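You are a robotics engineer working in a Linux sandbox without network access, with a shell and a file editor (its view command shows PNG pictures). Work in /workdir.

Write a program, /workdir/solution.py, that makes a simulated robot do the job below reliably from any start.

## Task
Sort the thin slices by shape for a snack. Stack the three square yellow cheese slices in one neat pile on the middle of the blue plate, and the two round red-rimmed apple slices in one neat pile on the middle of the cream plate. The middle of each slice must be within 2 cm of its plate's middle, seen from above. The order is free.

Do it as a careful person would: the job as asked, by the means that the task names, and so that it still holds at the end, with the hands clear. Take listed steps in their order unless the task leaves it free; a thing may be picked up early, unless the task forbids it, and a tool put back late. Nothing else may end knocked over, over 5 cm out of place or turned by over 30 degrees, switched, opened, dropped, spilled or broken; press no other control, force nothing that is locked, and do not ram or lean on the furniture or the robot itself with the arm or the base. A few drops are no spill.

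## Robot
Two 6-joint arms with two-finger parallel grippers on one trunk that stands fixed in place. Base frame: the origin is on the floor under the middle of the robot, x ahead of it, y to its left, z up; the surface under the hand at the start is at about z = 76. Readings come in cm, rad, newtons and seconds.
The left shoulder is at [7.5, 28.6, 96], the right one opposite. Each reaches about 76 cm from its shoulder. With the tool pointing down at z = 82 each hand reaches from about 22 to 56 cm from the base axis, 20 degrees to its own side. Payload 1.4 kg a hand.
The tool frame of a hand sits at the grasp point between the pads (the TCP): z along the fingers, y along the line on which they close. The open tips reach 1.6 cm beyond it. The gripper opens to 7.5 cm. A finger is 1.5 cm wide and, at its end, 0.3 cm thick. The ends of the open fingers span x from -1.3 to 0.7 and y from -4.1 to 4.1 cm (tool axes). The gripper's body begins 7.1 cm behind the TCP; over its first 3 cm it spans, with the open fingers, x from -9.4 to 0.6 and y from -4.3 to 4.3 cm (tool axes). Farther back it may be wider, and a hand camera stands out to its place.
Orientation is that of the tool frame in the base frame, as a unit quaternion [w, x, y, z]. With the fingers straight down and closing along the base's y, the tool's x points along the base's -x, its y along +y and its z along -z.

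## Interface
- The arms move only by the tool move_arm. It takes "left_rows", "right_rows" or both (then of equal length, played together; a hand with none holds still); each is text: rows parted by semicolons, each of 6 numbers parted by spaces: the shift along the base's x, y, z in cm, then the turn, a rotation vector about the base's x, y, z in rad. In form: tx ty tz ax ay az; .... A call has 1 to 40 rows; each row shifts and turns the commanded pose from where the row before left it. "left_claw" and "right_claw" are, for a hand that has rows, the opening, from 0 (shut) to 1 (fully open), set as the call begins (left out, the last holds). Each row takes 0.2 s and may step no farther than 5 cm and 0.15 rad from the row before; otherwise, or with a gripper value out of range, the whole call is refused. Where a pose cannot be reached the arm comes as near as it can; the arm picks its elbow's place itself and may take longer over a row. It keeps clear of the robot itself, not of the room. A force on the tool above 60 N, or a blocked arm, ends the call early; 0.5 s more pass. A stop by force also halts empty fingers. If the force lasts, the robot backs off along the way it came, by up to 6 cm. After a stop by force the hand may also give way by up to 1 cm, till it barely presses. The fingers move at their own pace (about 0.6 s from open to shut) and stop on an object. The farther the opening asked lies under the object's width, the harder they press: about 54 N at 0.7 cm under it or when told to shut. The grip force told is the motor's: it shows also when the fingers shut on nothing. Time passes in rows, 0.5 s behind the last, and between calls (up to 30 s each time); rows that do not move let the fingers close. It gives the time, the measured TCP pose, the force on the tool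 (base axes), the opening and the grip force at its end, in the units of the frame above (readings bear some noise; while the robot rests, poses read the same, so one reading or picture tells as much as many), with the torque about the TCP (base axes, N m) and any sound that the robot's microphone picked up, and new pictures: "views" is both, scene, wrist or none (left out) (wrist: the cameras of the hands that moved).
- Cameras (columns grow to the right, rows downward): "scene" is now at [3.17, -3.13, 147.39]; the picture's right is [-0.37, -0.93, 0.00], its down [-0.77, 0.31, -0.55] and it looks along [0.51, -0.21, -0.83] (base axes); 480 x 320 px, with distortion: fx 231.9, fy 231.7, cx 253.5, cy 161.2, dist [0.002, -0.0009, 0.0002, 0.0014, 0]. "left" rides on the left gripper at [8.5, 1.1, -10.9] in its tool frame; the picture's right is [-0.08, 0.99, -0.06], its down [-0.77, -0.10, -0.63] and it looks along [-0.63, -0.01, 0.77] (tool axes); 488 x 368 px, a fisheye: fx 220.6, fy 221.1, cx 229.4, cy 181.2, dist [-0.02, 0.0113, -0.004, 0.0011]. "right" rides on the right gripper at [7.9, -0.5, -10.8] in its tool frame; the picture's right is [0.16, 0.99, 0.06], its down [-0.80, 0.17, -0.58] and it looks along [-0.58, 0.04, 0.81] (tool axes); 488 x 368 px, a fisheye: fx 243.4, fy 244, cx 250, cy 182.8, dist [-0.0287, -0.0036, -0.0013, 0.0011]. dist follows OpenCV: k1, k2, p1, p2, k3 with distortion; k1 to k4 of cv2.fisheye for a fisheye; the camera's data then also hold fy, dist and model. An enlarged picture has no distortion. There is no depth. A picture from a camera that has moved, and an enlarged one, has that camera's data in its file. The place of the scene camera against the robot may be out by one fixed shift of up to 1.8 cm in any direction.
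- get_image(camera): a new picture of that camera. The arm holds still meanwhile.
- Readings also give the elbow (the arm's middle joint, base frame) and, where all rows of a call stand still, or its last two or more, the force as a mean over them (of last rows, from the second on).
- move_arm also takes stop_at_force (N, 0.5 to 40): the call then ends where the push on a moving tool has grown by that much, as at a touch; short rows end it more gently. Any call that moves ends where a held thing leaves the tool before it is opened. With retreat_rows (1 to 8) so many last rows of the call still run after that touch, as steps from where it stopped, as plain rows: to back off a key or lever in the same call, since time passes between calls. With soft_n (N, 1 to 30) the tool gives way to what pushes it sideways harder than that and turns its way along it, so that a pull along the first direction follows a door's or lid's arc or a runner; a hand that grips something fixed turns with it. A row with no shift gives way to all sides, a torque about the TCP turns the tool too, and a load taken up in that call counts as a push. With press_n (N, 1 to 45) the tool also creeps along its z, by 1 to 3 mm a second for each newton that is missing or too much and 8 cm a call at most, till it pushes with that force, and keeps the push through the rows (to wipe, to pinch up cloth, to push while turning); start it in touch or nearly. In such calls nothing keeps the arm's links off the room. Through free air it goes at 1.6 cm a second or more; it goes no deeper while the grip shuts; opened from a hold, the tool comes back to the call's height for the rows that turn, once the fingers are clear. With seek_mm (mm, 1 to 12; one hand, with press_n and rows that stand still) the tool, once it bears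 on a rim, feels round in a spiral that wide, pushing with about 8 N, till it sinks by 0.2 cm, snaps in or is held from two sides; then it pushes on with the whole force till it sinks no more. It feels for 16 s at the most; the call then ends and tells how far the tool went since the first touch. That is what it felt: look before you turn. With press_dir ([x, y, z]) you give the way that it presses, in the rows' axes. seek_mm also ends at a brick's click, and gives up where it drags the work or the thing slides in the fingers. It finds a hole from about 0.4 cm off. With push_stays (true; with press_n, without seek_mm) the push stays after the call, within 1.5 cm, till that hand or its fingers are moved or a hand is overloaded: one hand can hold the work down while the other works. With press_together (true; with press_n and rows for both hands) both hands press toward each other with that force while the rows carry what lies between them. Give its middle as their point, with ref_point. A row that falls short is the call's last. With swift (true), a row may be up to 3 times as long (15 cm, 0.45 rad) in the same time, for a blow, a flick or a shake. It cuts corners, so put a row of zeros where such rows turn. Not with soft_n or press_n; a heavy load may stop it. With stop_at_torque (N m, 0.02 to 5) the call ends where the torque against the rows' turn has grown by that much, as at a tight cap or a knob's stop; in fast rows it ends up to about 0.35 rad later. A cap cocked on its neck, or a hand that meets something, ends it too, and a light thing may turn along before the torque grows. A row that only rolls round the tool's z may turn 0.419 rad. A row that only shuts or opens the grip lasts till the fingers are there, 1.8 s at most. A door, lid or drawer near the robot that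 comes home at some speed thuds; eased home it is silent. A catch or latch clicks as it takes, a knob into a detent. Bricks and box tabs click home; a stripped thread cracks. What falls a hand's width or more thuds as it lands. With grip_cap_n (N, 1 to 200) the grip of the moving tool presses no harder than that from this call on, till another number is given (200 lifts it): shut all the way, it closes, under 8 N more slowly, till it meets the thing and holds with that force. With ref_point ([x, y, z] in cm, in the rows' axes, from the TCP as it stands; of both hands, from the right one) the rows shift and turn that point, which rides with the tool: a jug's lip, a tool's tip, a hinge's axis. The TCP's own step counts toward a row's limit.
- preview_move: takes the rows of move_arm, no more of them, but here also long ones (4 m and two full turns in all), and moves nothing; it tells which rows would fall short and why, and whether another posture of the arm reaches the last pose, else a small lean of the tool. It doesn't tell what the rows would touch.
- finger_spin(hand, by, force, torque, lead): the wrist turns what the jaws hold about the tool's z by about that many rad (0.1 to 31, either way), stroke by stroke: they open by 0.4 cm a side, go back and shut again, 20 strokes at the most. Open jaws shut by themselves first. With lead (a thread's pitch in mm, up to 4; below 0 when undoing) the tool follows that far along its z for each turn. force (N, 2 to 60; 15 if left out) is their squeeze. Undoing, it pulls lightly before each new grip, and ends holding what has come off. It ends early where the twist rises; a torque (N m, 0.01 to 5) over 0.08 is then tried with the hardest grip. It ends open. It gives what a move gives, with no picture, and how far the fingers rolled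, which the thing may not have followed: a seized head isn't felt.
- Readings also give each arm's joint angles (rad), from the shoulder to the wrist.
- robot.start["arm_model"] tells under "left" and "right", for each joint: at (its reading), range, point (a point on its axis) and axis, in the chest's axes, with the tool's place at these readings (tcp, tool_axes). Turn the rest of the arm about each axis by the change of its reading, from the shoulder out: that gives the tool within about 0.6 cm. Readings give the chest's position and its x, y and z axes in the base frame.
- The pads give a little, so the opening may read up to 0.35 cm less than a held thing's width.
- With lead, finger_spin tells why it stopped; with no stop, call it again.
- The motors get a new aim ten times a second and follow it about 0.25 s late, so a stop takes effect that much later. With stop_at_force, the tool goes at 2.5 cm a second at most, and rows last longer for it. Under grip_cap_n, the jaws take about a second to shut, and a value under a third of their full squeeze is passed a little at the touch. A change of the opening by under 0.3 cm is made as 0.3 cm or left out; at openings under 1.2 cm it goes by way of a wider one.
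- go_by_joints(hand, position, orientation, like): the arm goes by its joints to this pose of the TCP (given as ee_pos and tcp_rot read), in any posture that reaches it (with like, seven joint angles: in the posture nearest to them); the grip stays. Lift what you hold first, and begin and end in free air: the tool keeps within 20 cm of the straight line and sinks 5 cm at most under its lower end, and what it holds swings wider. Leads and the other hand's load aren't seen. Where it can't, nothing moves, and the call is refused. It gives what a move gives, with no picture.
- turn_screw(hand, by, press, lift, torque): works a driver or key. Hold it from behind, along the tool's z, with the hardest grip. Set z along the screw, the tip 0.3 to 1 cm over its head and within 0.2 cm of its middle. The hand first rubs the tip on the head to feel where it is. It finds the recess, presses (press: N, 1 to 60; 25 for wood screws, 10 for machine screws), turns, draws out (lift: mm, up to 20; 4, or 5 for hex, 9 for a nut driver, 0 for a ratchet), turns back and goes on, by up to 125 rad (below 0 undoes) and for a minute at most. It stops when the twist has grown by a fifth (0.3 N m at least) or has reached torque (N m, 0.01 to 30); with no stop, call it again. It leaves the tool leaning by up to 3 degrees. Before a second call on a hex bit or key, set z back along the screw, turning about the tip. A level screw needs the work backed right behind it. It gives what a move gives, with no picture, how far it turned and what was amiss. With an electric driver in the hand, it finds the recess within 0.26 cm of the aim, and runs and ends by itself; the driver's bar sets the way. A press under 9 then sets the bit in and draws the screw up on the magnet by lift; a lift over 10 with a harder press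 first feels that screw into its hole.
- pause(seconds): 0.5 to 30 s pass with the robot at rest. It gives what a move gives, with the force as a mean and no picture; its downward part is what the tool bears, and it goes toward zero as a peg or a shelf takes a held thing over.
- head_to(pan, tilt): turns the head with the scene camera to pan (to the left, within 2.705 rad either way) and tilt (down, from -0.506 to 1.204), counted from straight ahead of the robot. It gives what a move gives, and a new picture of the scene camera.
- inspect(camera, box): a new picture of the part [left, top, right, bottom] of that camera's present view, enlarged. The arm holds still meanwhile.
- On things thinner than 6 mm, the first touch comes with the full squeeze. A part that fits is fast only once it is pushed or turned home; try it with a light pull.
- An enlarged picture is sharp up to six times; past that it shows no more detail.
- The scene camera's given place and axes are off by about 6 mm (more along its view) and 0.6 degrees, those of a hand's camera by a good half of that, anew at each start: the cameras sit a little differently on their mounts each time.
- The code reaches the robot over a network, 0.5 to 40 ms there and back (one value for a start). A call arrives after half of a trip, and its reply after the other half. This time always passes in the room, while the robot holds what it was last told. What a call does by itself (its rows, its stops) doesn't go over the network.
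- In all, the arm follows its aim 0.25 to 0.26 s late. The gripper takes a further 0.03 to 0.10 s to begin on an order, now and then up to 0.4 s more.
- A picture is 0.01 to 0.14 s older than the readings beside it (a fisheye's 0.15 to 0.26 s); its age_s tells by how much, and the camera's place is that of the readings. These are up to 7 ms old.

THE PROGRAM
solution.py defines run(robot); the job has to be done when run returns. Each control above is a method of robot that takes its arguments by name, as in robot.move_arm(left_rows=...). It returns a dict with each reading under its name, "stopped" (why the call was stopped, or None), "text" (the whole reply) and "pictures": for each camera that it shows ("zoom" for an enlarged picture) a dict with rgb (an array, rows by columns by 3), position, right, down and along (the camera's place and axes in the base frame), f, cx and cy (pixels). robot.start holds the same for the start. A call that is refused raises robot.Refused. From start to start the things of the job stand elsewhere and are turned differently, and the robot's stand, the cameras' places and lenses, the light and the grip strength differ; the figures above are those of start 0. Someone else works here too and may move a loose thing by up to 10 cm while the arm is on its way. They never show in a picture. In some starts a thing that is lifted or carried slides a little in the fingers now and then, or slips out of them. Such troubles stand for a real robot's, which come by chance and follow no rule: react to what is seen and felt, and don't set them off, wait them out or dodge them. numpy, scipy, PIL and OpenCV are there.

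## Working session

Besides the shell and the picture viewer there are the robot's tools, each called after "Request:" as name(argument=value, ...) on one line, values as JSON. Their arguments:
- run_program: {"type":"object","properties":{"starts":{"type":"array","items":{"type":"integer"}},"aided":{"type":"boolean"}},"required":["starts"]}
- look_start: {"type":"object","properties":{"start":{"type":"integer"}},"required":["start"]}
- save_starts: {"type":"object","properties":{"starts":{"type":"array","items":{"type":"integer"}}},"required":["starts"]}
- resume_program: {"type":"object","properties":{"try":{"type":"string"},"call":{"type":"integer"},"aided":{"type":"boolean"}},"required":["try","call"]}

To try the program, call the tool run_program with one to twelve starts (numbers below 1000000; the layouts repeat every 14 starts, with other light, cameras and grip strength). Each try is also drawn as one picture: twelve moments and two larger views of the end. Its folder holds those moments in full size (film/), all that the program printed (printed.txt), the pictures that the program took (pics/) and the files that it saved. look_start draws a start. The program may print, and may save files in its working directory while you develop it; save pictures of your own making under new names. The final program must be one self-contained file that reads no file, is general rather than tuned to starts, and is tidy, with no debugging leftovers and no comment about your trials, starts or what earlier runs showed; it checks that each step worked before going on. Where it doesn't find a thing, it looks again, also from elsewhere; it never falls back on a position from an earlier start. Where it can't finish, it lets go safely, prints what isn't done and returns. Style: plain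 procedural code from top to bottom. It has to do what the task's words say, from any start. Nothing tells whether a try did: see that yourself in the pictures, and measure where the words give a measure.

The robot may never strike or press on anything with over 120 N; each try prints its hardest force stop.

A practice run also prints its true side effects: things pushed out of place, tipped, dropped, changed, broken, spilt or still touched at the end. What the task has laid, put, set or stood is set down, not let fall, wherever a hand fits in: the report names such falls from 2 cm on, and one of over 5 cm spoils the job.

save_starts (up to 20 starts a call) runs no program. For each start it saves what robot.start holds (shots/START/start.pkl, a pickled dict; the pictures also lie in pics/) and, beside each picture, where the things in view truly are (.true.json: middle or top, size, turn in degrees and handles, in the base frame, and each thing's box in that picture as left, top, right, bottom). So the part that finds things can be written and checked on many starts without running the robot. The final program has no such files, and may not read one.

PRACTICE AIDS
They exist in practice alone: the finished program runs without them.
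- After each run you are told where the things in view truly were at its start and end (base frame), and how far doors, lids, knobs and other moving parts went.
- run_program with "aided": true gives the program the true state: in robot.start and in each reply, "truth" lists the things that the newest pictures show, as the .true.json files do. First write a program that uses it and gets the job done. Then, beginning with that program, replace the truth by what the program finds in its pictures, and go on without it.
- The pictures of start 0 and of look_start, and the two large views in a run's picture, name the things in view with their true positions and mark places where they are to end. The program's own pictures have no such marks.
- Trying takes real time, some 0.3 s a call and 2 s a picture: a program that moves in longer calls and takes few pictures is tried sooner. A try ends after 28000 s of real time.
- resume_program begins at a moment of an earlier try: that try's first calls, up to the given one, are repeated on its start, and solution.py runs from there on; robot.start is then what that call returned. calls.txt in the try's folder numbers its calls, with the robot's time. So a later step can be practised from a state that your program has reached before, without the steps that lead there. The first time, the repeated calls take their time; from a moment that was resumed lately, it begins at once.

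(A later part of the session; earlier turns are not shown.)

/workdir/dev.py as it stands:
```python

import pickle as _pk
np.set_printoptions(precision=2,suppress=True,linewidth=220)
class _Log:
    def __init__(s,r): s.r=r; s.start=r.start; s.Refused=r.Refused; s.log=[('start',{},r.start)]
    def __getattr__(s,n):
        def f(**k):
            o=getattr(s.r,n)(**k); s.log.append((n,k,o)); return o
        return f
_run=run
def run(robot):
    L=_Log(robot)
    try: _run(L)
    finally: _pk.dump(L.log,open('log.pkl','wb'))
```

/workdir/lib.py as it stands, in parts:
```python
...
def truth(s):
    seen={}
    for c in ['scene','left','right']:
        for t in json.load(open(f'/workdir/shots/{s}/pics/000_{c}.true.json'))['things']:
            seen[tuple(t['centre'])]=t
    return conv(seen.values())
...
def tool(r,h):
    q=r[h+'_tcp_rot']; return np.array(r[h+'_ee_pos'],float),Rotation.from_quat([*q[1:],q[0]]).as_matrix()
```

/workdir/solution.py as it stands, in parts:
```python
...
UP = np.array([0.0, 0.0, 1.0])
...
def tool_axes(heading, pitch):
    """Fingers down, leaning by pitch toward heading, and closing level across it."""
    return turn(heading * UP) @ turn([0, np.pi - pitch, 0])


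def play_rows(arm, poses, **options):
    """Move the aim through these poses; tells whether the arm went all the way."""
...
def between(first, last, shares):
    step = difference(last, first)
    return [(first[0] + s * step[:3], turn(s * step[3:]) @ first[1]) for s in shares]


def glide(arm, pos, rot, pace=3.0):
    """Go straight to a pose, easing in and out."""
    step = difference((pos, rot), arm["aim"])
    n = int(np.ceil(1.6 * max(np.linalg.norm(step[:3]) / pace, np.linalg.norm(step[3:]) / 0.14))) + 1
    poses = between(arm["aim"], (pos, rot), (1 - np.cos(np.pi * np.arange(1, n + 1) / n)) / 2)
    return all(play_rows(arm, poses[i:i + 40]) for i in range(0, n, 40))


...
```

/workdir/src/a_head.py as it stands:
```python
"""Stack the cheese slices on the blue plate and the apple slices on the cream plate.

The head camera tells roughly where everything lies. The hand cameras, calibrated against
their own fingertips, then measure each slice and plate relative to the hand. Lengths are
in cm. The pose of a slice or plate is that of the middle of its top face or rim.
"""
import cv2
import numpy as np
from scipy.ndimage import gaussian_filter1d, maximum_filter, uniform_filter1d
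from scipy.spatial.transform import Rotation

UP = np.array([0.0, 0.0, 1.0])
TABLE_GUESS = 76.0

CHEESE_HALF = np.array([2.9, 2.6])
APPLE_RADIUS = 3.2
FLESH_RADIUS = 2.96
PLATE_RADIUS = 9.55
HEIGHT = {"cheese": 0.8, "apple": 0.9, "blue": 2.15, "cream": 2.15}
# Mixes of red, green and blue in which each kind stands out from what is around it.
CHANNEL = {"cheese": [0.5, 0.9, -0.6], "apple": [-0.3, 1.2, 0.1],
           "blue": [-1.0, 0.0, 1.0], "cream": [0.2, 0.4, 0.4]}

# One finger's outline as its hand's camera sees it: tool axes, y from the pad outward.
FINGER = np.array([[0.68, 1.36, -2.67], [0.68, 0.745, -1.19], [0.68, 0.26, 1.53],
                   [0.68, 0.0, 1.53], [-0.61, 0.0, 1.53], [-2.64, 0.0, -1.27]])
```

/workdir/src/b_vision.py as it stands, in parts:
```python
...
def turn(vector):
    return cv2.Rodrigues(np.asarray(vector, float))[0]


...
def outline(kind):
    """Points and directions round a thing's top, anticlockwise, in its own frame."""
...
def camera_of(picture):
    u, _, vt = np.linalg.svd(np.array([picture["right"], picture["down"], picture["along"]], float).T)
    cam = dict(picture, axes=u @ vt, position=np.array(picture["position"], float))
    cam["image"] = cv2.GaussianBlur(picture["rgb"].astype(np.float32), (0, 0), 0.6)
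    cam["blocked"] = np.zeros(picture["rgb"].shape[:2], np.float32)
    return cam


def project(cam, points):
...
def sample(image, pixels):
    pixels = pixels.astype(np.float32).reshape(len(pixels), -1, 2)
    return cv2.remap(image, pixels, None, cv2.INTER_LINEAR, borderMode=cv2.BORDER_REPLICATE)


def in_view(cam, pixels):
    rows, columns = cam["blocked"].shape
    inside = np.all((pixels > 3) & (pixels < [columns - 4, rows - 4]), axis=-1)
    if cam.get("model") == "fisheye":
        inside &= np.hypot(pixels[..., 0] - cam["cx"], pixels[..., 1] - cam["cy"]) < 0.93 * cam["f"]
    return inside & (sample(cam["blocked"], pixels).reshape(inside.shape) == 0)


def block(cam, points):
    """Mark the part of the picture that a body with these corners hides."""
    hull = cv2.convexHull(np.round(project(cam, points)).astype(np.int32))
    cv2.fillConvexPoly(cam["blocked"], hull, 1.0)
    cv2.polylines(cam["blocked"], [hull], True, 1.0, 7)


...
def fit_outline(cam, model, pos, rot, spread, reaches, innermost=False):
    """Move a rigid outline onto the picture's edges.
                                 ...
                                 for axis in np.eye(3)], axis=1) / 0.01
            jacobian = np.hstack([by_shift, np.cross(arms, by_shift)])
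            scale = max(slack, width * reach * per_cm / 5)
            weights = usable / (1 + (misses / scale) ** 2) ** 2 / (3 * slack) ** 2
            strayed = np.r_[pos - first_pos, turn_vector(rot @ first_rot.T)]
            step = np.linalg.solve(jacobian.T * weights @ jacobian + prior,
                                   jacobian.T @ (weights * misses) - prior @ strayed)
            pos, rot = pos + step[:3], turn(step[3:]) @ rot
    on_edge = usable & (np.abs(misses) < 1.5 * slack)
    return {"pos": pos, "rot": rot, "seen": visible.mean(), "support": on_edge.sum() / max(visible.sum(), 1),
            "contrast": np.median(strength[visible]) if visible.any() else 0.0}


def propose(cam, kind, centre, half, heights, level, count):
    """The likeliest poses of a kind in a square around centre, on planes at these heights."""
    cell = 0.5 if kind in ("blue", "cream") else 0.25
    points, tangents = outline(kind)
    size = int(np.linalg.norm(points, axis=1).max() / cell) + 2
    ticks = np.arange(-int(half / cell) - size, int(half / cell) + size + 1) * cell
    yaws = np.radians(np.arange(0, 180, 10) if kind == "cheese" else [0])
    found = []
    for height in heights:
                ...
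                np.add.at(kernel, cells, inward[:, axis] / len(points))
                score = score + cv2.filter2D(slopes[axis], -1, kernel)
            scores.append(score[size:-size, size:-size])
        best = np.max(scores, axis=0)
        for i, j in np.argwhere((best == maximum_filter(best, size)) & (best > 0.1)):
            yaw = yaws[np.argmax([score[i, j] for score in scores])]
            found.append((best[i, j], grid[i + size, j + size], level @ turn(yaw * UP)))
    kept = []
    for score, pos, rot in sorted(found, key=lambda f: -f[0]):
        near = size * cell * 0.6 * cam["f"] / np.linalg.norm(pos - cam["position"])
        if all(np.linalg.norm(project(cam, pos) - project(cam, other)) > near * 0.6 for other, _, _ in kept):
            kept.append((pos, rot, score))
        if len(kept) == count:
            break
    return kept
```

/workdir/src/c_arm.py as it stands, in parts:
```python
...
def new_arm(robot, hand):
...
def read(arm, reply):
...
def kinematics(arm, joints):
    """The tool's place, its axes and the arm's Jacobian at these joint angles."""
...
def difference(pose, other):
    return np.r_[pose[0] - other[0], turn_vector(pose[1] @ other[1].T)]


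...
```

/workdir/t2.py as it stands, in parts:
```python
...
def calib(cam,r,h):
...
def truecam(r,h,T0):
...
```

Request:
run_program(starts=[1,6], aided=true)

```text
start 1: the program ran to its end; ended at 83 s after 59 calls; force stops 0; side effects: none; picture: runs/007_start1/film.png
truly, at the start (base frame, cm): raclette cheese slice middle [31.2, 24.8, 75.6], turned 97.0 degrees; side plate middle [47.0, 13.0, 76.3], turned -93.0 degrees; raclette cheese slice middle [23.9, 4.4, 75.6], turned -7.0 degrees; raclette cheese slice middle [33.0, -22.1, 75.6], turned 63.0 degrees; apple slice middle [24.1, 17.1, 75.7], turned -180.0 degrees; side plate middle [50.6, -9.9, 76.3], turned -164.0 degrees; apple slice middle [29.3, -4.3, 75.7], turned 151.0 degrees
truly, at the end (base frame, cm): raclette cheese slice middle [31.2, 24.8, 75.6], turned 97.0 degrees; side plate middle [47.0, 13.0, 76.3], turned -93.0 degrees; raclette cheese slice middle [23.9, 4.4, 75.6], turned -7.0 degrees; raclette cheese slice middle [33.0, -22.1, 75.6], turned 63.0 degrees; apple slice middle [24.1, 17.1, 75.7], turned -180.0 degrees; side plate middle [50.6, -9.9, 76.3], turned -164.0 degrees; apple slice middle [29.3, -4.3, 75.7], turned 151.0 degrees
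] [ 8.  -4.4 -1. ] [[-2, -10, -7, 2, -6, -1], [1, 18, -10, 12, 0, -1]]
4 1 [-0.27  0.12 -0.17] [ 0.21  0.62 -0.15] [-5.4  3.  -0.3] [[-1, -10, -7, 2, -6, -1], [1, 18, -14, 5, 0, 1]]
4 2 [-0.05  0.01 -0.17] [-0.06  0.1   0.07] [0.1 0.1 1. ] [[-1, -10, -12, 7, -6, -1], [1, 18, -14, 5, 1, 0]]
4 3 [-0.08  0.01 -0.04] [ 0.08  0.08 -0.01] [-0.7 -0.3 -1.2] [[-1, -9, -15, 7, -6, -1], [1, 18, -14, 5, 1, 0]]
0 0 [-0.06 -0.15  0.18] [-0.07 -0.13  0.34] [ 0.7 -1.4  2. ] [[-5, -9, -15, 4, -8, -8], [1, 20, -10, 5, 1, 0]]
0 1 [-0.11  0.05 -0.31] [0.44 0.32 0.06] [-2.7  2.8  0.1] [[-6, -9, -15, 3, -8, -8], [1, 11, -9, 5, 1, 0]]
0 2 [ 0.   -0.06  0.05] [-0.09 -0.02 -0.15] [ 2.3 -5.4 -1.1] [[-7, -8, -15, 2, -8, -6], [1, 11, -9, 5, 1, 0]]
1 0 [0.12 0.02 0.11] [-0.02  0.1   0.16] [-1.9  2.3  0.3] [[-3, -8, -9, 2, -8, -6], [1, 11, -9, 0, 1, 0]]
1 1 [ 0.   -0.15  0.  ] [-0.23 -0.2  -0.14] [-2.4  5.6  0.8] [[-3, -8, -9, 8, -8, -6], [-1, 11, -10, 0, 0, 0]]
1 2 [ 0.09 -0.08  0.  ] [-0.32 -0.12  0.01] [-1.3  1.   0.8] [[-2, -8, -9, 8, -8, -6], [-1, 11, -10, 6, 0, 0]]
1 3 [ 0.05 -0.12  0.01] [-0.32 -0.12  0.01] [0.3 0.6 1. ] [[-2, -8, -10, 8, -8, -6], [-1, 11, -10, 12, 1, 0]]
2 0 [0.01 0.04 0.17] [ 0.44  0.3  -0.1 ] [ 3.  -3.4 -0.1] [[-2, -13, -10, -12, -8, -6], [-1, 11, 5, 12, 2, 2]]
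2 1 [-0.01  0.08 -0.01] [-0.07 -0.15  0.18] [ 0.8 -1.3 -0.4] [[-2, -9, -10, -6, -8, -6], [-1, 11, -2, 12, 2, 0]]
2 2 [-0.2   0.22 -0.09] [0.21 0.21 0.06] [-1.3  2.4  2.1] [[-2, -9, -21, -6, -7, -7], [-1, 15, -2, 12, 2, 0]]
2 3 [-0.04 -0.03  0.03] [0.14 0.11 0.  ] [-1.3  2.4  1.3] [[-2, -9, -16, -6, -7, -8], [-1, 13, -2, 7, 2, 0]]
3 0 [ 0.02 -0.12 -0.01] [-0.25 -0.05 -0.16] [-1.3  2.1  2.6] [[-3, -9, -16, -2, -7, -6], [-1, 13, -3, 7, 2, 0]]
3 1 [-0.18  0.22 -0.3 ] [0.27 0.3  0.15] [ 0.7 -0.5  0.6] [[-3, -9, -16, -2, -7, -6], [-1, 13, -3, 12, 3, -3]]
3 2 [-0.14  0.15  0.03] [0.37 0.23 0.07] [ 0.  -0.3 -2. ] [[-3, -7, -17, -2, -7, -8], [-1, 13, -3, 4, 2, -3]]
3 3 [ 0.06 -0.19  0.01] [-0.31 -0.27  0.12] [-0.6  1.3  0.6] [[-3, -7, -17, 5, -7, -8], [-1, 12, -3, 4, 2, -3]]
4 0 [-0.2  -0.15 -0.08] [-0.25 -0.05 -0.16] [ 3.5 -5.4 -1.8] [[-8, -6, -17, 5, -6, -8], [-1, 12, -9, 12, 2, -3]]
4 1 [-0.04  0.15 -0.1 ] [0.24 0.05 0.08] [-2.7  4.1 -0.3] [[-7, -6, -22, 5, -6, -8], [-1, 12, -9, 12, 0, -3]]
4 2 [0.02 0.   0.1 ] [0.08 0.02 0.08] [-1.8  2.2 -0.3] [[-7, -6, -18, 5, -7, -8], [-1, 12, -9, 12, 0, -3]]
4 3 [ 0.04  0.09 -0.07] [-0.02  0.1   0.16] [ 0.8 -3.1  1.4] [[-7, -6, -18, 7, -7, -8], [-1, 12, -12, 12, 0, -3]]

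start 6: the program ran to its end; ended at 82 s after 54 calls; force stops 0; side effects: none; picture: runs/007_start6/film.png
truly, at the start (base frame, cm): raclette cheese slice middle [30.8, 14.5, 77.3], turned -178.0 degrees; side plate middle [48.3, 9.3, 78.0], turned 161.0 degrees; raclette cheese slice middle [20.1, -8.1, 77.3], turned -5.0 degrees; raclette cheese slice middle [35.8, -24.7, 77.3], turned 59.0 degrees; apple slice middle [27.5, 4.4, 77.4], turned 174.0 degrees; side plate middle [50.0, -14.4, 78.0], turned -179.0 degrees; apple slice middle [27.7, -14.6, 77.4], turned 165.0 degrees
truly, at the end (base frame, cm): raclette cheese slice middle [30.8, 14.5, 77.3], turned -178.0 degrees; side plate middle [48.3, 9.3, 78.0], turned 161.0 degrees; raclette cheese slice middle [20.1, -8.1, 77.3], turned -5.0 degrees; raclette cheese slice middle [35.8, -24.7, 77.3], turned 59.0 degrees; apple slice middle [27.5, 4.4, 77.4], turned 174.0 degrees; side plate middle [50.0, -14.4, 78.0], turned -179.0 degrees; apple slice middle [27.7, -14.6, 77.4], turned 165.0 degrees
, [-1, 18, -4, 1, 1, 1]]
4 0 [ 0.05 -0.01  0.12] [ 0.05 -0.17 -0.14] [ 5.2 -2.1 -1.8] [[-3, -15, -3, 5, -1, -1], [-1, 18, -4, 0, 1, 1]]
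4 1 [ 0.02 -0.01 -0.21] [-0.08  0.34 -0.18] [-6.7  2.4  1.3] [[-3, -15, -3, 5, 4, -1], [-1, 10, 3, 0, 1, 4]]
4 2 [-0.14 -0.02 -0.17] [ 0.06  0.42 -0.16] [ 3.7 -0.9 -2.1] [[-3, -19, -3, 0, 4, -1], [-1, 10, 4, 0, 4, 5]]
4 3 [-0.04 -0.08  0.01] [-0.21  0.02  0.17] [ 4.1 -1.1 -2. ] [[-3, -18, -3, 3, 4, -1], [-1, 10, 2, 0, 6, 0]]
0 0 [0.12 0.08 0.08] [ 0.02 -0.22  0.19] [ 1.7 -2.5  1.5] [[-3, -18, -3, 3, 0, -1], [1, 14, -1, 0, 6, 0]]
0 1 [-0.04  0.23 -0.25] [0.53 0.25 0.07] [-0.8  2.2  0.2] [[-3, -18, -3, 3, -1, -1], [3, 9, -1, 0, 6, 0]]
0 2 [-0.05  0.06 -0.08] [0.07 0.01 0.01] [ 0.1 -1.  -1.6] [[-3, -17, -8, 6, -2, -1], [2, 9, -1, 0, 6, 0]]
1 0 [-0.04  0.1  -0.02] [-0.16 -0.08  0.17] [-3.   3.3  0. ] [[-2, -17, -18, 6, -2, -3], [2, 15, -1, 8, 6, 0]]
1 1 [ 0.1  -0.16 -0.01] [-0.18  0.08  0.16] [-3.1  3.7  0.2] [[-2, -17, -11, 6, -2, -5], [2, 10, -1, 8, 6, 0]]
1 2 [ 0.01 -0.16  0.06] [ 0.01 -0.12 -0.4 ] [ 0.  -0.7 -1.4] [[-2, -20, -11, 6, -2, -1], [-1, 10, 6, 8, 5, 0]]
1 3 [0.03 0.04 0.16] [-0.18  0.06 -0.  ] [ 4.3 -7.3 -0.9] [[0, -16, -11, 4, 1, -1], [-1, 10, 6, 8, 5, 2]]
2 0 [0.01 0.18 0.16] [0.08 0.02 0.08] [ 2.4 -3.2 -0.4] [[0, -10, -11, -1, 1, -1], [2, 10, 3, 8, 5, 3]]
2 1 [ 0.09 -0.04  0.05] [-0.16 -0.1   0.01] [-3.2  4.3  0.6] [[0, -10, -10, 1, 1, -1], [3, 11, 3, 8, 5, 4]]
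2 2 [-0.09  0.12 -0.1 ] [0.46 0.16 0.07] [-0.7  1.   1. ] [[0, -10, -10, 1, 1, -1], [2, 11, 4, 2, 5, 3]]
2 3 [-0.05  0.07 -0.15] [0.14 0.11 0.07] [ 1.  -1.  -0.1] [[0, -12, -10, 3, 1, -2], [2, 11, 4, 2, 5, 3]]
3 0 [-0.05  0.16 -0.1 ] [0.37 0.23 0.07] [-0.6  0.1  1.5] [[1, -12, -10, -2, 1, -2], [2, 9, 4, 2, 5, 3]]
3 1 [ 0.02  0.02 -0.1 ] [-0.   -0.08  0.01] [ 3.8 -5.1 -1. ] [[1, -13, -10, 3, 1, -2], [2, 9, 4, 2, 5, 3]]
3 2 [ 0.07 -0.16  0.12] [-0.16 -0.11 -0.15] [ 0.2  1.  -1.8] [[1, -13, -3, 3, 1, -2], [2, 9, 4, -1, 5, 3]]
3 3 [-0.09  0.04 -0.08] [ 0.17 -0.08 -0.23] [ 3.2 -5.5 -0.6] [[1, -13, -3, 5, 1, -2], [2, 9, 1, -1, 5, 5]]
4 0 [-0.03 -0.18 -0.14] [-0.   -0.08  0.01] [ 2.1 -2.  -1.7] [[-2, -19, -3, 5, 0, -6], [2, 9, 4, 3, 5, 5]]
4 1 [ 0.   -0.15  0.11] [-0.3  -0.28  0.03] [ 1.6 -5.7 -0.9] [[-5, -15, -3, 5, -2, -8], [2, 9, 3, 8, 5, 5]]
4 2 [-0.04  0.23 -0.15] [ 0.25  0.01 -0.33] [ 0.3 -0.1  0.8] [[-4, -15, -3, 5, -3, -1], [2, 11, 3, 11, 5, 5]]
4 3 [-0.27  0.26 -0.19] [ 0.75  0.5  -0.2 ] [-2.4  4.4  0.3] [[-4, -15, -5, 5, -3, -1], [0, 7, 3, 1, 5, 6]]
```

```bash
cd /workdir; python3 -c "import matplotlib; print(matplotlib.__version__)"; cat > t3.py <<'E'
from lib import *
import sys
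class Rb: pass
for run in sys.argv[1:]:
    L=pickle.load(open(f'runs/{run}/log.pkl','rb'))
    rb=Rb(); rb.start=L[0][2]; arm=new_arm(rb,'left'); aim=arm['aim']; prev=None
    for n,k,r in L[1:]:
        if 'left_rows' not in k: continue
        for row in k['left_rows'].split(';'):
            v=np.array(row.split(),float); aim=(aim[0]+v[:3],turn(v[3:])@aim[1])
        read(arm,r); q=arm['joints'].copy(); qm=q.copy()
        p0=kinematics(arm,q)
        for i in range(8):
            p,R,J=kinematics(arm,q); q+=np.linalg.solve(J,difference(aim,(p,R)))
        if prev is not None:
            print(' | '.join('%4d %4d L%4d'%(round(a),round(b),round(c)) for a,b,c in zip(1000*(q-prev[0]),1000*(qm-prev[1]),1000*(q-qm))),'  fk',p0[0]-arm['pos'])
        prev=q,qm
E
python3 t3.py 007_start6 | head -45
```

```text
1309 1300 L   5 |  -12  -14 L  13 |  284  283 L -15 | -554 -545 L  -3 |  102   91 L   8 |  395  388 L   0   fk [-0.04 -0.03 -0.  ]
   0    0 L   5 |   40   38 L  15 |   84   70 L  -1 | -124 -124 L  -2 |    0    0 L   8 |    0    2 L  -2   fk [ 0.    0.   -0.02]
   2    3 L   4 |   64   63 L  16 |   76   80 L  -6 | -130 -136 L   4 |    2    2 L   8 |    0    0 L  -2   fk [ 0.02 -0.01  0.02]
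   3    4 L   3 |    6   12 L  10 |  -10   -2 L -14 |    6    4 L   6 |    6    5 L   9 |   -2   -2 L  -2   fk [0.01 0.02 0.02]
  -7   -2 L  -2 |  -21   -1 L -10 |   -8  -15 L  -7 |    3    7 L   1 |    0    4 L   5 |    0    0 L  -2   fk [-0.02  0.01 -0.04]
   4    3 L   0 |   -3   -6 L  -7 |    9    1 L   1 |   -3   -2 L   0 |    0    0 L   5 |    0    0 L  -2   fk [ 0.03 -0.01  0.03]
  -3    0 L  -3 |   33   13 L  12 |  -14   -1 L -12 |   -6   -4 L  -1 |  -10    0 L  -5 |   -2    2 L  -6   fk [-0.   -0.04 -0.01]
  -2   -3 L  -2 |    4    7 L   9 |   -6   -7 L -11 |   -1    0 L  -3 |   -2   -6 L  -1 |    0   -2 L  -4   fk [-0.   -0.02 -0.02]
   0    0 L  -2 |  -20   -2 L  -8 |   63   48 L   4 |  -53  -50 L  -5 |   11    4 L   6 |    0    0 L  -4   fk [0.03 0.01 0.02]
   1    0 L  -1 |   53   31 L  14 |    8   14 L  -1 |  -41  -47 L   0 |   -8   -4 L   2 |    0    0 L  -4   fk [ 0.01 -0.03  0.04]
  -9   -7 L  -4 |  -27   -8 L  -5 |  -12   -3 L -10 |   12    5 L   7 |    0    0 L   2 |   -8   -5 L  -7   fk [-0.02 -0.04 -0.01]
  -2    0 L  -5 |   20    0 L  15 |   -1   -2 L -10 |    7    5 L  10 |    0    4 L  -2 |   -2    0 L -10   fk [ 0.03 -0.05  0.05]
-191 -194 L  -2 |  585  586 L  14 | -1207 -1204 L -13 |  497  501 L   6 |  -82  -81 L  -3 | -278 -283 L  -5   fk [-0.02  0.03 -0.03]
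   0    2 L  -4 |    9    7 L  16 |  104   91 L   0 | -113 -101 L  -6 |    0    0 L  -3 |    0    0 L  -5   fk [-0.06 -0.03 -0.01]
  -4   -5 L  -3 |   39   37 L  18 |   74   82 L  -7 | -101 -110 L   3 |    2    0 L  -1 |   -7   -4 L  -8   fk [-0.04  0.03 -0.06]
   0    0 L  -3 |    3    1 L  20 |   -5   -2 L -10 |    7    3 L   7 |   -4   -1 L  -4 |   -1   -5 L  -4   fk [0.01 0.   0.04]
   4    2 L  -1 |    0    4 L  16 |    0    0 L -10 |   -5   -1 L   3 |   -1   -4 L  -2 |   10    2 L   4   fk [-0.01 -0.04  0.02]
   0    0 L  -1 |  -23    0 L  -7 |    3   -4 L  -3 |   -4    0 L  -1 |    9    4 L   3 |    4    7 L   1   fk [ 0.01 -0.03 -0.01]
   0    0 L  -1 |   40   10 L  23 |  -30  -17 L -15 |   16    8 L   7 |   -7   -4 L   0 |   -8   -4 L  -3   fk [-0.   -0.03  0.06]
   0    0 L  -1 |    2    7 L  18 |   -3   -3 L -16 |   -7   -5 L   6 |    6    2 L   4 |    0    0 L  -3   fk [-0.05 -0.02 -0.03]
   1    0 L  -1 |  -26   -1 L  -7 |    0   -9 L  -7 |    4    7 L   3 |    1    0 L   5 |    0    0 L  -3   fk [-0.08 -0.04 -0.06]
   2    0 L   1 |   -2   -2 L  -7 |    9   14 L -11 |   -1   -3 L   5 |    0    0 L   5 |    0    0 L  -3   fk [-0.04  0.03 -0.05]
  -7   -2 L  -4 |  -16   -5 L -18 |   68   47 L   9 |  -56  -41 L  -9 |   -6    0 L  -1 |   -2    0 L  -5   fk [ 0.01 -0.01 -0.05]
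   6    2 L   0 |   50   14 L  17 |   17   31 L  -5 |  -39  -52 L   4 |    6    2 L   3 |    0    0 L  -5   fk [0.01 0.02 0.05]
  -4   -2 L  -2 |  -35    0 L -18 |  -22  -22 L  -6 |   13   16 L   2 |   -5   -2 L   0 |    0    0 L  -5   fk [-0.01  0.01 -0.06]
   3    2 L  -2 |    0   -6 L -12 |    9    7 L  -3 |    2   -2 L   5 |    0    2 L  -2 |   -2   -3 L  -4   fk [-0.02 -0.01  0.02]
   0    0 L  -2 |   33    4 L  17 |    3    3 L  -3 |    0    0 L   5 |    0   -2 L   0 |    9    3 L   2   fk [-0.03 -0.05 -0.01]
  -8   -6 L  -4 |  -38   -5 L -15 |   -4   -3 L  -4 |    1    5 L   1 |   -4   -3 L   0 |  -12  -10 L   0   fk [-0.02 -0.06 -0.01]
   0   -1 L  -3 |   35    8 L  11 |    1   -2 L  -1 |    0    0 L   1 |   -1   -4 L   3 |    4    2 L   2   fk [-0.03 -0.07 -0.01]
   2    1 L  -2 |  -33   -3 L -19 |    6    2 L   4 |    4    4 L   1 |    3    2 L   3 |    3    1 L   4   fk [ 0.01 -0.03  0.02]
   0    0 L  -2 |   -4   -5 L -17 |    1    5 L   0 |   -5   -7 L   4 |    3    2 L   4 |    1    4 L   1   fk [-0.01  0.01 -0.03]
 535  531 L   2 | -356 -362 L -11 |  261  274 L -13 |  320  314 L   9 |  -84  -77 L  -2 | -361 -358 L  -2   fk [-0.06  0.02 -0.01]
   0    2 L   0 |   26    2 L  13 |   83   64 L   6 | -109  -98 L  -2 |    0    0 L  -2 |    0    0 L  -2   fk [-0.03 -0.01  0.03]
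  -1   -2 L   1 |   49   47 L  15 |   68   74 L  -1 | -103 -108 L   3 |    4    0 L   1 |    0   -3 L   2   fk [ 0.02 -0.04  0.06]
   2    2 L   1 |    3    9 L   9 |    0    3 L  -4 |    0    2 L   1 |   -4    0 L  -2 |    0    1 L   1   fk [-0.03 -0.02 -0.02]
   2    0 L   3 |  -31   -5 L -18 |   -3    2 L  -9 |    0   -4 L   5 |   -1   -2 L  -2 |    0    0 L   1   fk [ 0.    0.06 -0.05]
  -9   -4 L  -2 |   40    7 L  15 |  -21  -10 L -20 |    1   -2 L   8 |   -1   -2 L  -1 |   -4   -1 L  -3   fk [-0.03  0.03 -0.03]
   0    0 L  -2 |    6   12 L   9 |  -11  -18 L -12 |    8    7 L   9 |    0   -2 L   1 |   -2    0 L  -5   fk [-0.02  0.02 -0.06]
   5    4 L  -1 |  -32   -4 L -19 |   17    0 L   5 |    0    2 L   7 |    8    4 L   5 |   -2   -6 L  -1   fk [ 0.01 -0.02  0.02]
  -4   -6 L   1 |   -3   -8 L -14 |    8    9 L   3 |   -2    0 L   5 |   -8   -4 L   1 |    5    2 L   2   fk [0.   0.05 0.  ]
   6    6 L   1 |   -1   -4 L -11 |   55   54 L   5 |  -53  -45 L  -3 |    8    4 L   5 |    7    5 L   4   fk [-0.03 -0.   -0.01]
   3    1 L   3 |   26    5 L  10 |  -17   -2 L -10 |   -5   -9 L   1 |    0    0 L   5 |    1    4 L   1   fk [-0.03 -0.   -0.03]
   1    2 L   2 |    0    2 L   9 |   14    0 L   4 |    8    7 L   3 |    0    2 L   3 |    1    0 L   2   fk [ 0.   -0.02  0.05]
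  -3    0 L  -1 |  -20   -2 L -10 |    0    5 L  -1 |   -7   -9 L   4 |   -4    0 L  -1 |   -5    0 L  -3   fk [-0.   -0.03  0.06]
  -1   -3 L   1 |   47   28 L   9 |   -1    0 L  -3 |  -26  -22 L   0 |    0   -2 L   1 |   -2   -4 L  -2   fk [-0.02 -0.02 -0.01]Traceback (most recent call last):
  File "<string>", line 1, in <module>
    import matplotlib; print(matplotlib.__version__)
    ^^^^^^^^^^^^^^^^^
ModuleNotFoundError: No module named 'matplotlib'
```

```bash
cd /workdir; cat > exp.py <<'E'
def nudge2(arm,pos,rot,play,gain,dead):
    jacobian = kinematics(arm, arm["joints"])[2]
    here=(arm["pos"], arm["rot"])
    wanted = np.linalg.solve(jacobian, difference((pos, rot), here))
    lead = np.linalg.solve(jacobian, difference(arm["aim"], here))
    way=np.sign(wanted)
    new=np.where(np.abs(wanted)>dead, gain*wanted+way*np.maximum(way*lead,play), lead)
    extra=jacobian@(new-wanted)
    aim = pos + extra[:3], turn(extra[3:]) @ rot
    step = difference(aim, arm["aim"])
    n = int(min(30, 2 + max(np.linalg.norm(step[:3]) / 0.4, np.linalg.norm(step[3:]) / 0.03)))
    return play_rows(arm, between(arm["aim"], aim, np.arange(1, n + 1) / n))
def run(robot):
    for hand,sg in(('left',1),('right',-1)):
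        arm=new_arm(robot,hand)
        glide(arm,np.array([25,45*sg,98.]),tool_axes(.6*sg,0))
        if sg==1: L=arm
    D=np.array([.0015,.0015,.0015,.002,.003,.005])
    S={'A':lambda p,R:nudge2(L,p,R,-np.ones(6),1,0),
       'B':lambda p,R:nudge2(L,p,R,np.array([.001,.008,.004,.002,.001,.001]),1,D),
       'B7':lambda p,R:nudge2(L,p,R,np.array([.001,.008,.004,.002,.001,.001]),.8,D),
       'B0':lambda p,R:nudge2(L,p,R,np.array([0,.004,0.002,0,0,0]),1,D*0)}
    res={k:[] for k in S}
    for p,hd,pt in (([30,12,85.],-.3,.3),([52,8,85.],-.4,.4),([28,-2,85.],-1.3,.2),([38,22,85],.5,.3)):
      for name,f in S.items():
        p=np.array(p); R=tool_axes(hd,pt); H=turn(hd*UP)
        glide(L,p+[0,0,6],R); glide(L,p+[0,0,1],R)
        out=[]
        for k,d in enumerate(([0,0,0],[.3,-.3,-.2],[.1,0,-1.4],[.1,0,-2.2])):
            E=[]
            for i in range(7):
                f(p+d,R); e=H.T@(L['pos']-p-d); E.append(e)
                if (np.abs(e)<[.2,.12,.12]).all(): break
            E=np.array(E); out.append((i+1,abs(E[:,1]).max(),-E[:,2].min()))
        res[name]+=out; print(name,np.array(out).ravel())
    for k,v in res.items():
        v=np.array(v); print(k,'mean its',v[:,0].mean(),'fails',(v[:,0]==7).sum(),'ymax',v[:,1].mean(),v[:,1].max(),'under',v[:,2].mean(),v[:,2].max())
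E
cat src/*.py exp.py dev.py > solution.py
```

```text
(no output)
```

Request:
run_program(starts=[1,6,9], aided=true)

```text
start 1: the program ran to its end; ended at 276 s after 214 calls; force stops 0; side effects: none; picture: runs/008_start1/film.png
truly, at the start (base frame, cm): raclette cheese slice middle [31.2, 24.8, 75.6], turned 97.0 degrees; side plate middle [47.0, 13.0, 76.3], turned -93.0 degrees; raclette cheese slice middle [23.9, 4.4, 75.6], turned -7.0 degrees; raclette cheese slice middle [33.0, -22.1, 75.6], turned 63.0 degrees; apple slice middle [24.1, 17.1, 75.7], turned -180.0 degrees; side plate middle [50.6, -9.9, 76.3], turned -164.0 degrees; apple slice middle [29.3, -4.3, 75.7], turned 151.0 degrees
truly, at the end (base frame, cm): raclette cheese slice middle [31.2, 24.8, 75.6], turned 97.0 degrees; side plate middle [47.0, 13.0, 76.3], turned -93.0 degrees; raclette cheese slice middle [23.9, 4.4, 75.6], turned -7.0 degrees; raclette cheese slice middle [33.0, -22.1, 75.6], turned 63.0 degrees; apple slice middle [24.1, 17.1, 75.7], turned -180.0 degrees; side plate middle [50.6, -9.9, 76.3], turned -164.0 degrees; apple slice middle [29.3, -4.3, 75.7], turned 151.0 degrees
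A [ 1.    0.03 -0.1   4.    0.14  0.39  7.    0.1   0.22  6.    0.22  0.27]
B [3.   0.12 0.36 2.   0.07 0.1  1.   0.02 0.01 2.   0.06 0.15]
B7 [3.   0.13 0.09 2.   0.07 0.   3.   0.08 0.14 3.   0.18 0.21]
B0 [2.   0.06 0.23 2.   0.1  0.1  3.   0.13 0.24 3.   0.1  0.21]
A [ 7.    0.19  0.73  3.    0.04 -0.09  1.    0.11  0.12  2.    0.08 -0.08]
B [2.   0.11 0.03 5.   0.17 0.44 1.   0.02 0.1  7.   0.04 0.47]
B7 [ 2.    0.06  0.09  2.    0.06  0.19  2.    0.07 -0.09  2.    0.11  0.31]
B0 [3.   0.11 0.09 1.   0.12 0.05 2.   0.03 0.7  2.   0.05 0.22]
A [5.   0.04 0.14 4.   0.04 0.13 7.   0.09 0.52 2.   0.13 0.12]
B [3.   0.09 0.31 5.   0.13 0.36 1.   0.05 0.01 2.   0.17 0.31]
B7 [ 1.    0.07  0.03  2.    0.34  0.3   3.    0.14  0.2   1.    0.04 -0.01]
B0 [ 5.    0.1   0.55  6.    0.14  0.29  1.    0.11 -0.05  2.    0.11  0.15]
A [ 3.    0.12  0.21  2.    0.09 -0.06  6.    0.15  0.26  2.    0.19 -0.09]
B [4.   0.18 0.47 2.   0.22 0.   3.   0.15 0.18 1.   0.07 0.1 ]
B7 [ 1.    0.06 -0.04  2.    0.41  0.28  2.    0.12  0.08  3.    0.27  0.23]
B0 [ 1.    0.05  0.05  3.    0.37  0.32  3.    0.15  0.25  1.    0.02 -0.01]
A mean its 3.875 fails 3 ymax 0.10917424858133885 0.2184271319046234 under 0.16812500000000002 0.730000000000004
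B mean its 2.75 fails 1 ymax 0.10480020101569322 0.2178521256992741 under 0.21249999999999963 0.4700000000000015
B7 mean its 2.125 fails 0 ymax 0.13889342888103595 0.4135220558407744 under 0.12562500000000137 0.31000000000000494
B0 mean its 2.5 fails 0 ymax 0.10932524063208943 0.37289366835897986 under 0.21187499999999843 0.6999999999999944

start 6: the program ran to its end; ended at 260 s after 197 calls; force stops 0; side effects: none; picture: runs/008_start6/film.png
truly, at the start (base frame, cm): raclette cheese slice middle [30.8, 14.5, 77.3], turned -178.0 degrees; side plate middle [48.3, 9.3, 78.0], turned 161.0 degrees; raclette cheese slice middle [20.1, -8.1, 77.3], turned -5.0 degrees; raclette cheese slice middle [35.8, -24.7, 77.3], turned 59.0 degrees; apple slice middle [27.5, 4.4, 77.4], turned 174.0 degrees; side plate middle [50.0, -14.4, 78.0], turned -179.0 degrees; apple slice middle [27.7, -14.6, 77.4], turned 165.0 degrees
truly, at the end (base frame, cm): raclette cheese slice middle [30.8, 14.5, 77.3], turned -178.0 degrees; side plate middle [52.6, 18.3, 78.0], turned 162.0 degrees; raclette cheese slice middle [20.1, -8.1, 77.3], turned -5.0 degrees; raclette cheese slice middle [35.8, -24.7, 77.3], turned 59.0 degrees; apple slice middle [27.5, 4.4, 77.4], turned 174.0 degrees; side plate middle [50.0, -14.4, 78.0], turned -179.0 degrees; apple slice middle [27.7, -14.6, 77.4], turned 165.0 degrees
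A [ 1.    0.01  0.03  5.    0.16  0.25  2.    0.16 -0.12  1.    0.03 -0.03]
B [3.   0.1  0.31 1.   0.   0.05 1.   0.01 0.   3.   0.05 0.24]
B7 [ 5.    0.13  0.24  1.    0.07  0.02  2.    0.11  0.03  1.    0.03 -0.07]
B0 [1.   0.05 0.09 6.   0.13 0.3  1.   0.07 0.   1.   0.07 0.07]
A [ 4.    0.09  0.27  2.    0.1  -0.04  2.    0.08  0.08  7.    0.05  0.25]
B [ 3.    0.03  0.22  7.    0.17  0.28  1.    0.08 -0.03  5.    0.12  0.36]
B7 [2.   0.03 0.07 2.   0.06 0.23 2.   0.13 0.02 2.   0.18 0.1 ]
B0 [5.   0.17 0.23 3.   0.09 0.13 3.   0.07 0.44 2.   0.1  0.08]
A [1.   0.01 0.05 2.   0.13 0.4  4.   0.08 0.18 2.   0.13 0.11]
B [5.   0.1  0.2  2.   0.13 0.34 6.   0.1  0.41 5.   0.04 0.27]
B7 [ 2.    0.07 -0.09  3.    0.13  0.23  1.    0.04 -0.01  1.    0.04  0.01]
B0 [ 1.    0.07  0.09  3.    0.15  0.22  1.    0.04 -0.04  1.    0.    0.05]
A [ 1.    0.04  0.07  2.    0.32  0.26  2.    0.24  0.05  2.    0.02 -0.01]
B [4.   0.1  0.2  4.   0.11 0.18 7.   0.13 0.16 1.   0.09 0.11]
B7 [ 1.    0.01 -0.06  2.    0.29  0.22  1.    0.09  0.1   1.    0.06 -0.03]
B0 [ 1.    0.04 -0.02  5.    0.37  0.4   1.    0.04 -0.04  1.    0.01 -0.11]
A mean its 2.5 fails 1 ymax 0.10289357687432694 0.3217822294188784 under 0.11249999999999909 0.3999999999999943
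B mean its 3.625 fails 2 ymax 0.08571730797378768 0.16579097892052083 under 0.20625000000000177 0.41000000000000236
B7 mean its 1.8125 fails 0 ymax 0.09275477108606622 0.29220401194944157 under 0.06312499999999958 0.23999999999999488
B0 mean its 2.25 fails 0 ymax 0.09122807861611744 0.37135015358566004 under 0.11812500000000109 0.4400000000000035

start 9: the program ran to its end; ended at 257 s after 198 calls; force stops 0; side effects: none; picture: runs/008_start9/film.png
truly, at the start (base frame, cm): raclette cheese slice middle [33.6, 26.8, 76.7], turned 168.0 degrees; side plate middle [53.4, 17.8, 77.4], turned 107.0 degrees; raclette cheese slice middle [24.5, 3.6, 76.7], turned -174.0 degrees; raclette cheese slice middle [40.4, -21.4, 76.7], turned 51.0 degrees; apple slice middle [28.7, 16.0, 76.7], turned -97.0 degrees; side plate middle [53.3, -3.2, 77.4], turned -174.0 degrees; apple slice middle [33.4, -1.5, 76.7], turned -103.0 degrees
truly, at the end (base frame, cm): raclette cheese slice middle [33.6, 26.8, 76.7], turned 168.0 degrees; side plate middle [61.0, 14.9, 77.4], turned 107.0 degrees; raclette cheese slice middle [24.5, 3.6, 76.7], turned -174.0 degrees; raclette cheese slice middle [40.4, -21.4, 76.7], turned 51.0 degrees; apple slice middle [28.7, 16.0, 76.7], turned -97.0 degrees; side plate middle [53.3, -3.2, 77.4], turned -174.0 degrees; apple slice middle [33.4, -1.5, 76.7], turned -103.0 degrees
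A [1.   0.02 0.06 3.   0.15 0.18 6.   0.12 0.16 5.   0.16 0.16]
B [1.   0.05 0.07 2.   0.16 0.32 1.   0.01 0.04 1.   0.01 0.02]
B7 [ 1.    0.11 -0.01  2.    0.22  0.07  3.    0.09  0.31  3.    0.15  0.27]
B0 [3.   0.11 0.19 2.   0.01 0.02 3.   0.1  0.19 3.   0.17 0.17]
A [ 1.    0.03  0.05  2.    0.06  0.42  5.    0.19  0.56  2.    0.03 -0.01]
B [ 3.    0.06  0.36  1.    0.11 -0.06  3.    0.12  0.65  6.    0.05  0.38]
B7 [2.   0.11 0.06 1.   0.1  0.06 2.   0.1  0.02 4.   0.07 0.16]
B0 [ 1.    0.02  0.07  1.    0.06 -0.07  7.    0.14  0.39  2.    0.08 -0.07]
A [6.   0.15 0.23 3.   0.08 0.   2.   0.08 0.12 7.   0.06 0.26]
B [ 2.    0.01  0.17  1.    0.07  0.05  1.    0.03 -0.1   1.    0.04  0.  ]
B7 [ 2.    0.1   0.01  2.    0.05  0.23  2.    0.06 -0.12  2.    0.1  -0.01]
B0 [1.   0.01 0.09 2.   0.05 0.3  2.   0.01 0.14 3.   0.12 0.28]
A [1.   0.02 0.03 3.   0.4  0.28 4.   0.4  0.18 2.   0.06 0.05]
B [ 3.    0.23  0.26  1.    0.02 -0.09  1.    0.09  0.05  1.    0.01 -0.06]
B7 [3.   0.26 0.24 2.   0.04 0.05 4.   0.25 0.12 2.   0.08 0.09]
B0 [ 6.    0.23  0.22  1.    0.03 -0.08  4.    0.22  0.26  4.    0.24  0.3 ]
A mean its 3.3125 fails 1 ymax 0.12439417173920969 0.39597040460296734 under 0.17062499999999953 0.5599999999999938
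B mean its 1.8125 fails 0 ymax 0.06766666256742125 0.2298786919308966 under 0.12874999999999942 0.6499999999999972
B7 mean its 2.3125 fails 0 ymax 0.11741902849336197 0.25791339462700713 under 0.09687499999999998 0.30999999999999384
B0 mean its 2.8125 fails 1 ymax 0.099954783777728 0.2432850618697639 under 0.15000000000000052 0.39000000000000634
```

```bash
cd /workdir; python3 - <<'E'
s=open('src/b_vision.py').read()
old=s[s.index('    on_edge = usable'):s.index('def propose(')]
new='''    agreement = usable / (1 + (misses / slack) ** 2)
    return {"pos": pos, "rot": rot, "seen": visible.mean(),
            "support": np.sum(agreement > 0.3) / max(visible.sum(), 1),
            "merit": (agreement.sum() - strayed @ prior @ strayed) / max(visible.sum(), 1)}


'''
s=s.replace(old,new)
s=s.replace("kept.append((pos, rot, score))","kept.append((pos, rot))").replace("for other, _, _ in kept","for other, _ in kept").replace("for score, pos, rot in sorted(found","for _, pos, rot in sorted(found")
s+='''

def measure(cam, kind, pos, rot, tilt_spread, height_spread=2.0):
    """Fit a thing's pose from a guess. The cheese is not quite square: try it both ways."""
    spread = [2.0, 2.0, height_spread, tilt_spread, tilt_spread, 0.3]
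    fits = [fit_outline(cam, outline(kind), pos, rot @ turn(angle * UP), spread,
                        (0.55, 0.4, 0.25, 0.2, 0.15), innermost=kind in SLICES)
            for angle in ((0, np.pi / 2) if kind == "cheese" else (0,))]
    thing = dict(max(fits, key=lambda fit: fit["merit"]), kind=kind)
    thing["range"] = np.linalg.norm(thing["pos"] - cam["position"])
    return thing


def ring_colours(cam, thing, scales):
    """Log colours on copies of a thing's outline, scaled about its middle: point, scale, colour."""
    arms = outline(thing["kind"])[0] @ thing["rot"].T
    pixels = project(cam, thing["pos"] + arms[:, None] * np.array(scales)[:, None])
    return np.log(sample(cam["image"], pixels) + 10)[in_view(cam, pixels).all(axis=1)]


def features(cam, thing):
    colours = ring_colours(cam, thing, [0.5, 0.75, 0.85, 1.0, 1.04, 1.08, 1.15])
    if len(colours) < 10: return None
    inside = np.median(colours[:, 2], axis=0)
    outside = np.median(colours[:, 6], axis=0)
    redness = colours[:, 3:6, 0] - colours[:, 3:6, 1]
    return dict(rim=np.median(redness.max(axis=1)) - (inside[0] - inside[1]),
                yellow=(inside[0] + inside[1]) / 2 - inside[2], rg=inside[0]-inside[1],
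                bright=inside[1] - outside[1], blue=(inside[2] - inside[0]) - (outside[2] - outside[0]),
                uneven=np.percentile(np.abs(colours[:, :2] - inside).max(axis=2), 80))
'''
open('src/b_vision.py','w').write(s)
s=open('src/a_head.py').read()
s=s.replace('CHEESE_HALF =','SLICES = {"cheese": 3, "apple": 2}\nPLATE_FOR = {"cheese": "blue", "apple": "cream"}\nCHEESE_HALF =')
open('src/a_head.py','w').write(s)
E
cat > t4.py <<'E'
from lib import *
from t2 import calib,truecam
def block_hand(cam,p,R,w):
    for sg in (1,-1):
        for part in ([[0.68,0,1.53],[0.68,0.26,1.53],[-0.61,0,1.53],[0.68,.75,-1.2],[-2.64,0,-1.27],[0.68,0,-1.2]],
                     [[0.68,.75,-1.2],[-2.64,0,-1.27],[0.68,0,-1.2],[0.68,2.8,-5.6],[-6.5,0,-6.5],[0.68,0,-7.5],[0.68,2.8,-7.5]]):
            block(cam,p+((np.array(part)+[0,w/2,0])*[1,sg,1])@R.T)
    block(cam,p+np.array([[x,y,z] for x in(0.6,-9.4) for y in(-5,5) for z in(-6.8,-12)])@R.T)
if __name__=='__main__':
    out=[]; ims=[]
    for s in range(74):
        st=pickle.load(open(f'shots/{s}/start.pkl','rb')); T0=truth(s); z=T0[0]['pos'][2]-HEIGHT[T0[0]['kind']]
        for h in('left','right','scene'):
            cam=camera_of(st['pictures'][h]); ref=cam; centre=np.array([42,0,z]); half=32
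            if h!='scene':
                o=truecam(st,h,T0)
                if not o: continue
                ref=o[0]; p,R=tool(st,h); d,_=calib(cam,st,h); cam['position']=cam['position']-R@d
                block_hand(cam,p,R,7.5); centre=np.array([p[0]+3,p[1],z]); half=22
                if len(ims)<6: ims.append((cam['rgb'][:,:,::-1]*.7+cam['blocked'][...,None]*[0,70,0]).astype(np.uint8))
            for kind in HEIGHT:
                hits=set()
                for pos,rot in propose(cam,kind,centre+HEIGHT[kind]*UP,half,(-2,0,2) if h!='scene' else (0,),np.eye(3),6 if kind in SLICES else 3):
                    t=measure(cam,kind,pos,rot,.08 if h!='scene' else .02)
                    lab='none'
                    for i,g in enumerate(T0):
                        if np.linalg.norm(project(ref,g['pos'])-project(cam,t['pos']))<(2 if h!='scene' else 3.5)*cam['f']/t['range']: lab=g['kind']
                    f=features(cam,t)
                    if f: out.append(dict(f,s=s,h=h,kind=kind,lab=lab,**{k:t[k] for k in('support','seen','merit','range')}))
    pickle.dump(out,open('feat.pkl','wb')); cv2.imwrite('o.png',np.vstack([np.hstack(ims[:3]),np.hstack(ims[3:])]))
E
time python3 t4.py
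cat > t5.py <<'E'
import pickle,numpy as np
np.set_printoptions(precision=2,suppress=True,linewidth=220)
O=pickle.load(open('feat.pkl','rb'))
for kind in('cheese','apple','blue','cream'):
  for sc in (0,1):
    for lab in('cheese','apple','blue','cream','none'):
        v=[o for o in O if o['kind']==kind and o['lab']==lab and (o['h']=='scene')==sc and o['seen']>.45 and (o['support']>.6)]
        if v: print(kind,'scene' if sc else 'hand',lab,len(v),' '.join(k+str(np.percentile([o[k] for o in v],[1,50,99])) for k in('support','rim','yellow','bright','blue','uneven')))
E
python3 t5.py
```

```text
cheese hand cheese 262 support[0.78 1.   1.  ] rim[-0.    0.06  0.18] yellow[0.38 0.56 0.77] bright[0.48 0.71 0.95] blue[-0.31 -0.13  0.05] uneven[0.01 0.03 0.09]
cheese hand apple 8 support[0.61 0.62 0.66] rim[-0.04  0.06  0.24] yellow[0.32 0.37 0.53] bright[0.31 0.58 0.71] blue[-0.09  0.02  0.09] uneven[0.06 0.17 0.59]
cheese hand none 16 support[0.6  0.67 0.77] rim[-0.04  0.    0.03] yellow[0.06 0.28 0.49] bright[-0.    0.14  0.39] blue[-0.1   0.01  0.17] uneven[0.03 0.08 0.4 ]
cheese scene cheese 209 support[0.67 1.   1.  ] rim[-0.01  0.04  0.12] yellow[0.33 0.5  0.67] bright[0.29 0.53 0.78] blue[-0.14 -0.    0.14] uneven[0.03 0.05 1.07]
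cheese scene apple 141 support[0.61 0.69 0.81] rim[0.03 0.11 0.21] yellow[0.21 0.34 0.49] bright[0.4  0.61 0.85] blue[0.   0.12 0.29] uneven[0.04 0.07 0.13]
cheese scene cream 1 support[0.66 0.66 0.66] rim[0.01 0.01 0.01] yellow[0.02 0.02 0.02] bright[0.31 0.31 0.31] blue[0.04 0.04 0.04] uneven[0.35 0.35 0.35]
cheese scene none 60 support[0.61 0.67 0.87] rim[-0.05  0.    0.05] yellow[0.03 0.23 0.48] bright[0.1  0.39 0.92] blue[-0.28  0.02  0.22] uneven[0.04 0.14 1.13]
apple hand cheese 12 support[0.61 0.62 0.71] rim[-0.02  0.05  0.17] yellow[0.39 0.6  0.66] bright[0.41 0.64 0.87] blue[-0.27 -0.19  0.1 ] uneven[0.02 0.04 0.13]
apple hand apple 197 support[0.89 1.   1.  ] rim[0.14 0.33 0.53] yellow[0.21 0.36 0.53] bright[0.63 0.89 1.14] blue[-0.03  0.16  0.42] uneven[0.01 0.03 0.1 ]
apple scene cheese 186 support[0.61 0.72 0.85] rim[-0.01  0.03  0.1 ] yellow[0.36 0.52 0.71] bright[0.29 0.48 0.73] blue[-0.18 -0.03  0.12] uneven[0.02 0.04 0.69]
apple scene apple 148 support[0.96 1.   1.  ] rim[0.06 0.13 0.23] yellow[0.21 0.33 0.48] bright[0.53 0.7  0.9 ] blue[0.08 0.21 0.34] uneven[0.02 0.04 0.07]
apple scene none 37 support[0.61 0.64 0.79] rim[-0.05  0.    0.05] yellow[-0.04  0.23  0.46] bright[0.05 0.25 0.73] blue[-0.26  0.01  0.27] uneven[0.04 0.11 0.76]
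blue hand blue 78 support[0.61 0.99 1.  ] rim[0.19 0.3  0.48] yellow[-0.49 -0.29 -0.07] bright[-0.3   0.02  0.34] blue[0.49 0.75 1.01] uneven[0.11 0.23 0.38]
blue hand cream 79 support[0.66 1.   1.  ] rim[0.02 0.1  0.23] yellow[0.04 0.23 0.4 ] bright[0.43 0.72 0.98] blue[0.05 0.18 0.38] uneven[0.09 0.14 0.26]
blue scene blue 68 support[0.62 0.87 1.  ] rim[0.04 0.31 0.47] yellow[-0.51 -0.33  0.16] bright[-0.22  0.18  0.49] blue[0.13 0.8  1.05] uneven[0.16 0.44 1.26]
blue scene cream 57 support[0.65 0.85 1.  ] rim[0.02 0.08 0.22] yellow[0.09 0.23 0.37] bright[-0.06  0.71  0.98] blue[0.   0.12 0.33] uneven[0.11 0.56 1.2 ]
blue scene none 6 support[0.6  0.62 0.72] rim[-0.02  0.03  0.06] yellow[-0.03  0.13  0.31] bright[-0.7  -0.46  0.03] blue[0.01 0.14 0.25] uneven[0.35 0.44 0.67]
cream hand blue 46 support[0.6 1.  1. ] rim[0.18 0.3  0.48] yellow[-0.51 -0.29 -0.1 ] bright[-0.19  0.1   0.37] blue[0.47 0.75 1.03] uneven[0.12 0.24 0.36]
cream hand cream 86 support[0.66 1.   1.  ] rim[0.03 0.11 0.23] yellow[0.04 0.22 0.37] bright[0.43 0.74 0.98] blue[0.02 0.15 0.35] uneven[0.09 0.14 0.22]
cream scene blue 45 support[0.69 0.91 1.  ] rim[0.2  0.31 0.47] yellow[-0.5  -0.34 -0.25] bright[-0.08  0.26  0.5 ] blue[0.53 0.81 1.06] uneven[0.16 0.32 1.2 ]
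cream scene cream 66 support[0.65 0.85 1.  ] rim[0.02 0.08 0.22] yellow[0.1  0.23 0.37] bright[0.03 0.71 1.  ] blue[-0.03  0.11  0.32] uneven[0.12 0.61 1.2 ]
cream scene none 1 support[0.65 0.65 0.65] rim[-0. -0. -0.] yellow[0.39 0.39 0.39] bright[0.06 0.06 0.06] blue[-0.03 -0.03 -0.03] uneven[0.05 0.05 0.05]
real	2m18.335s
user	2m16.461s
sys	0m2.274s
```

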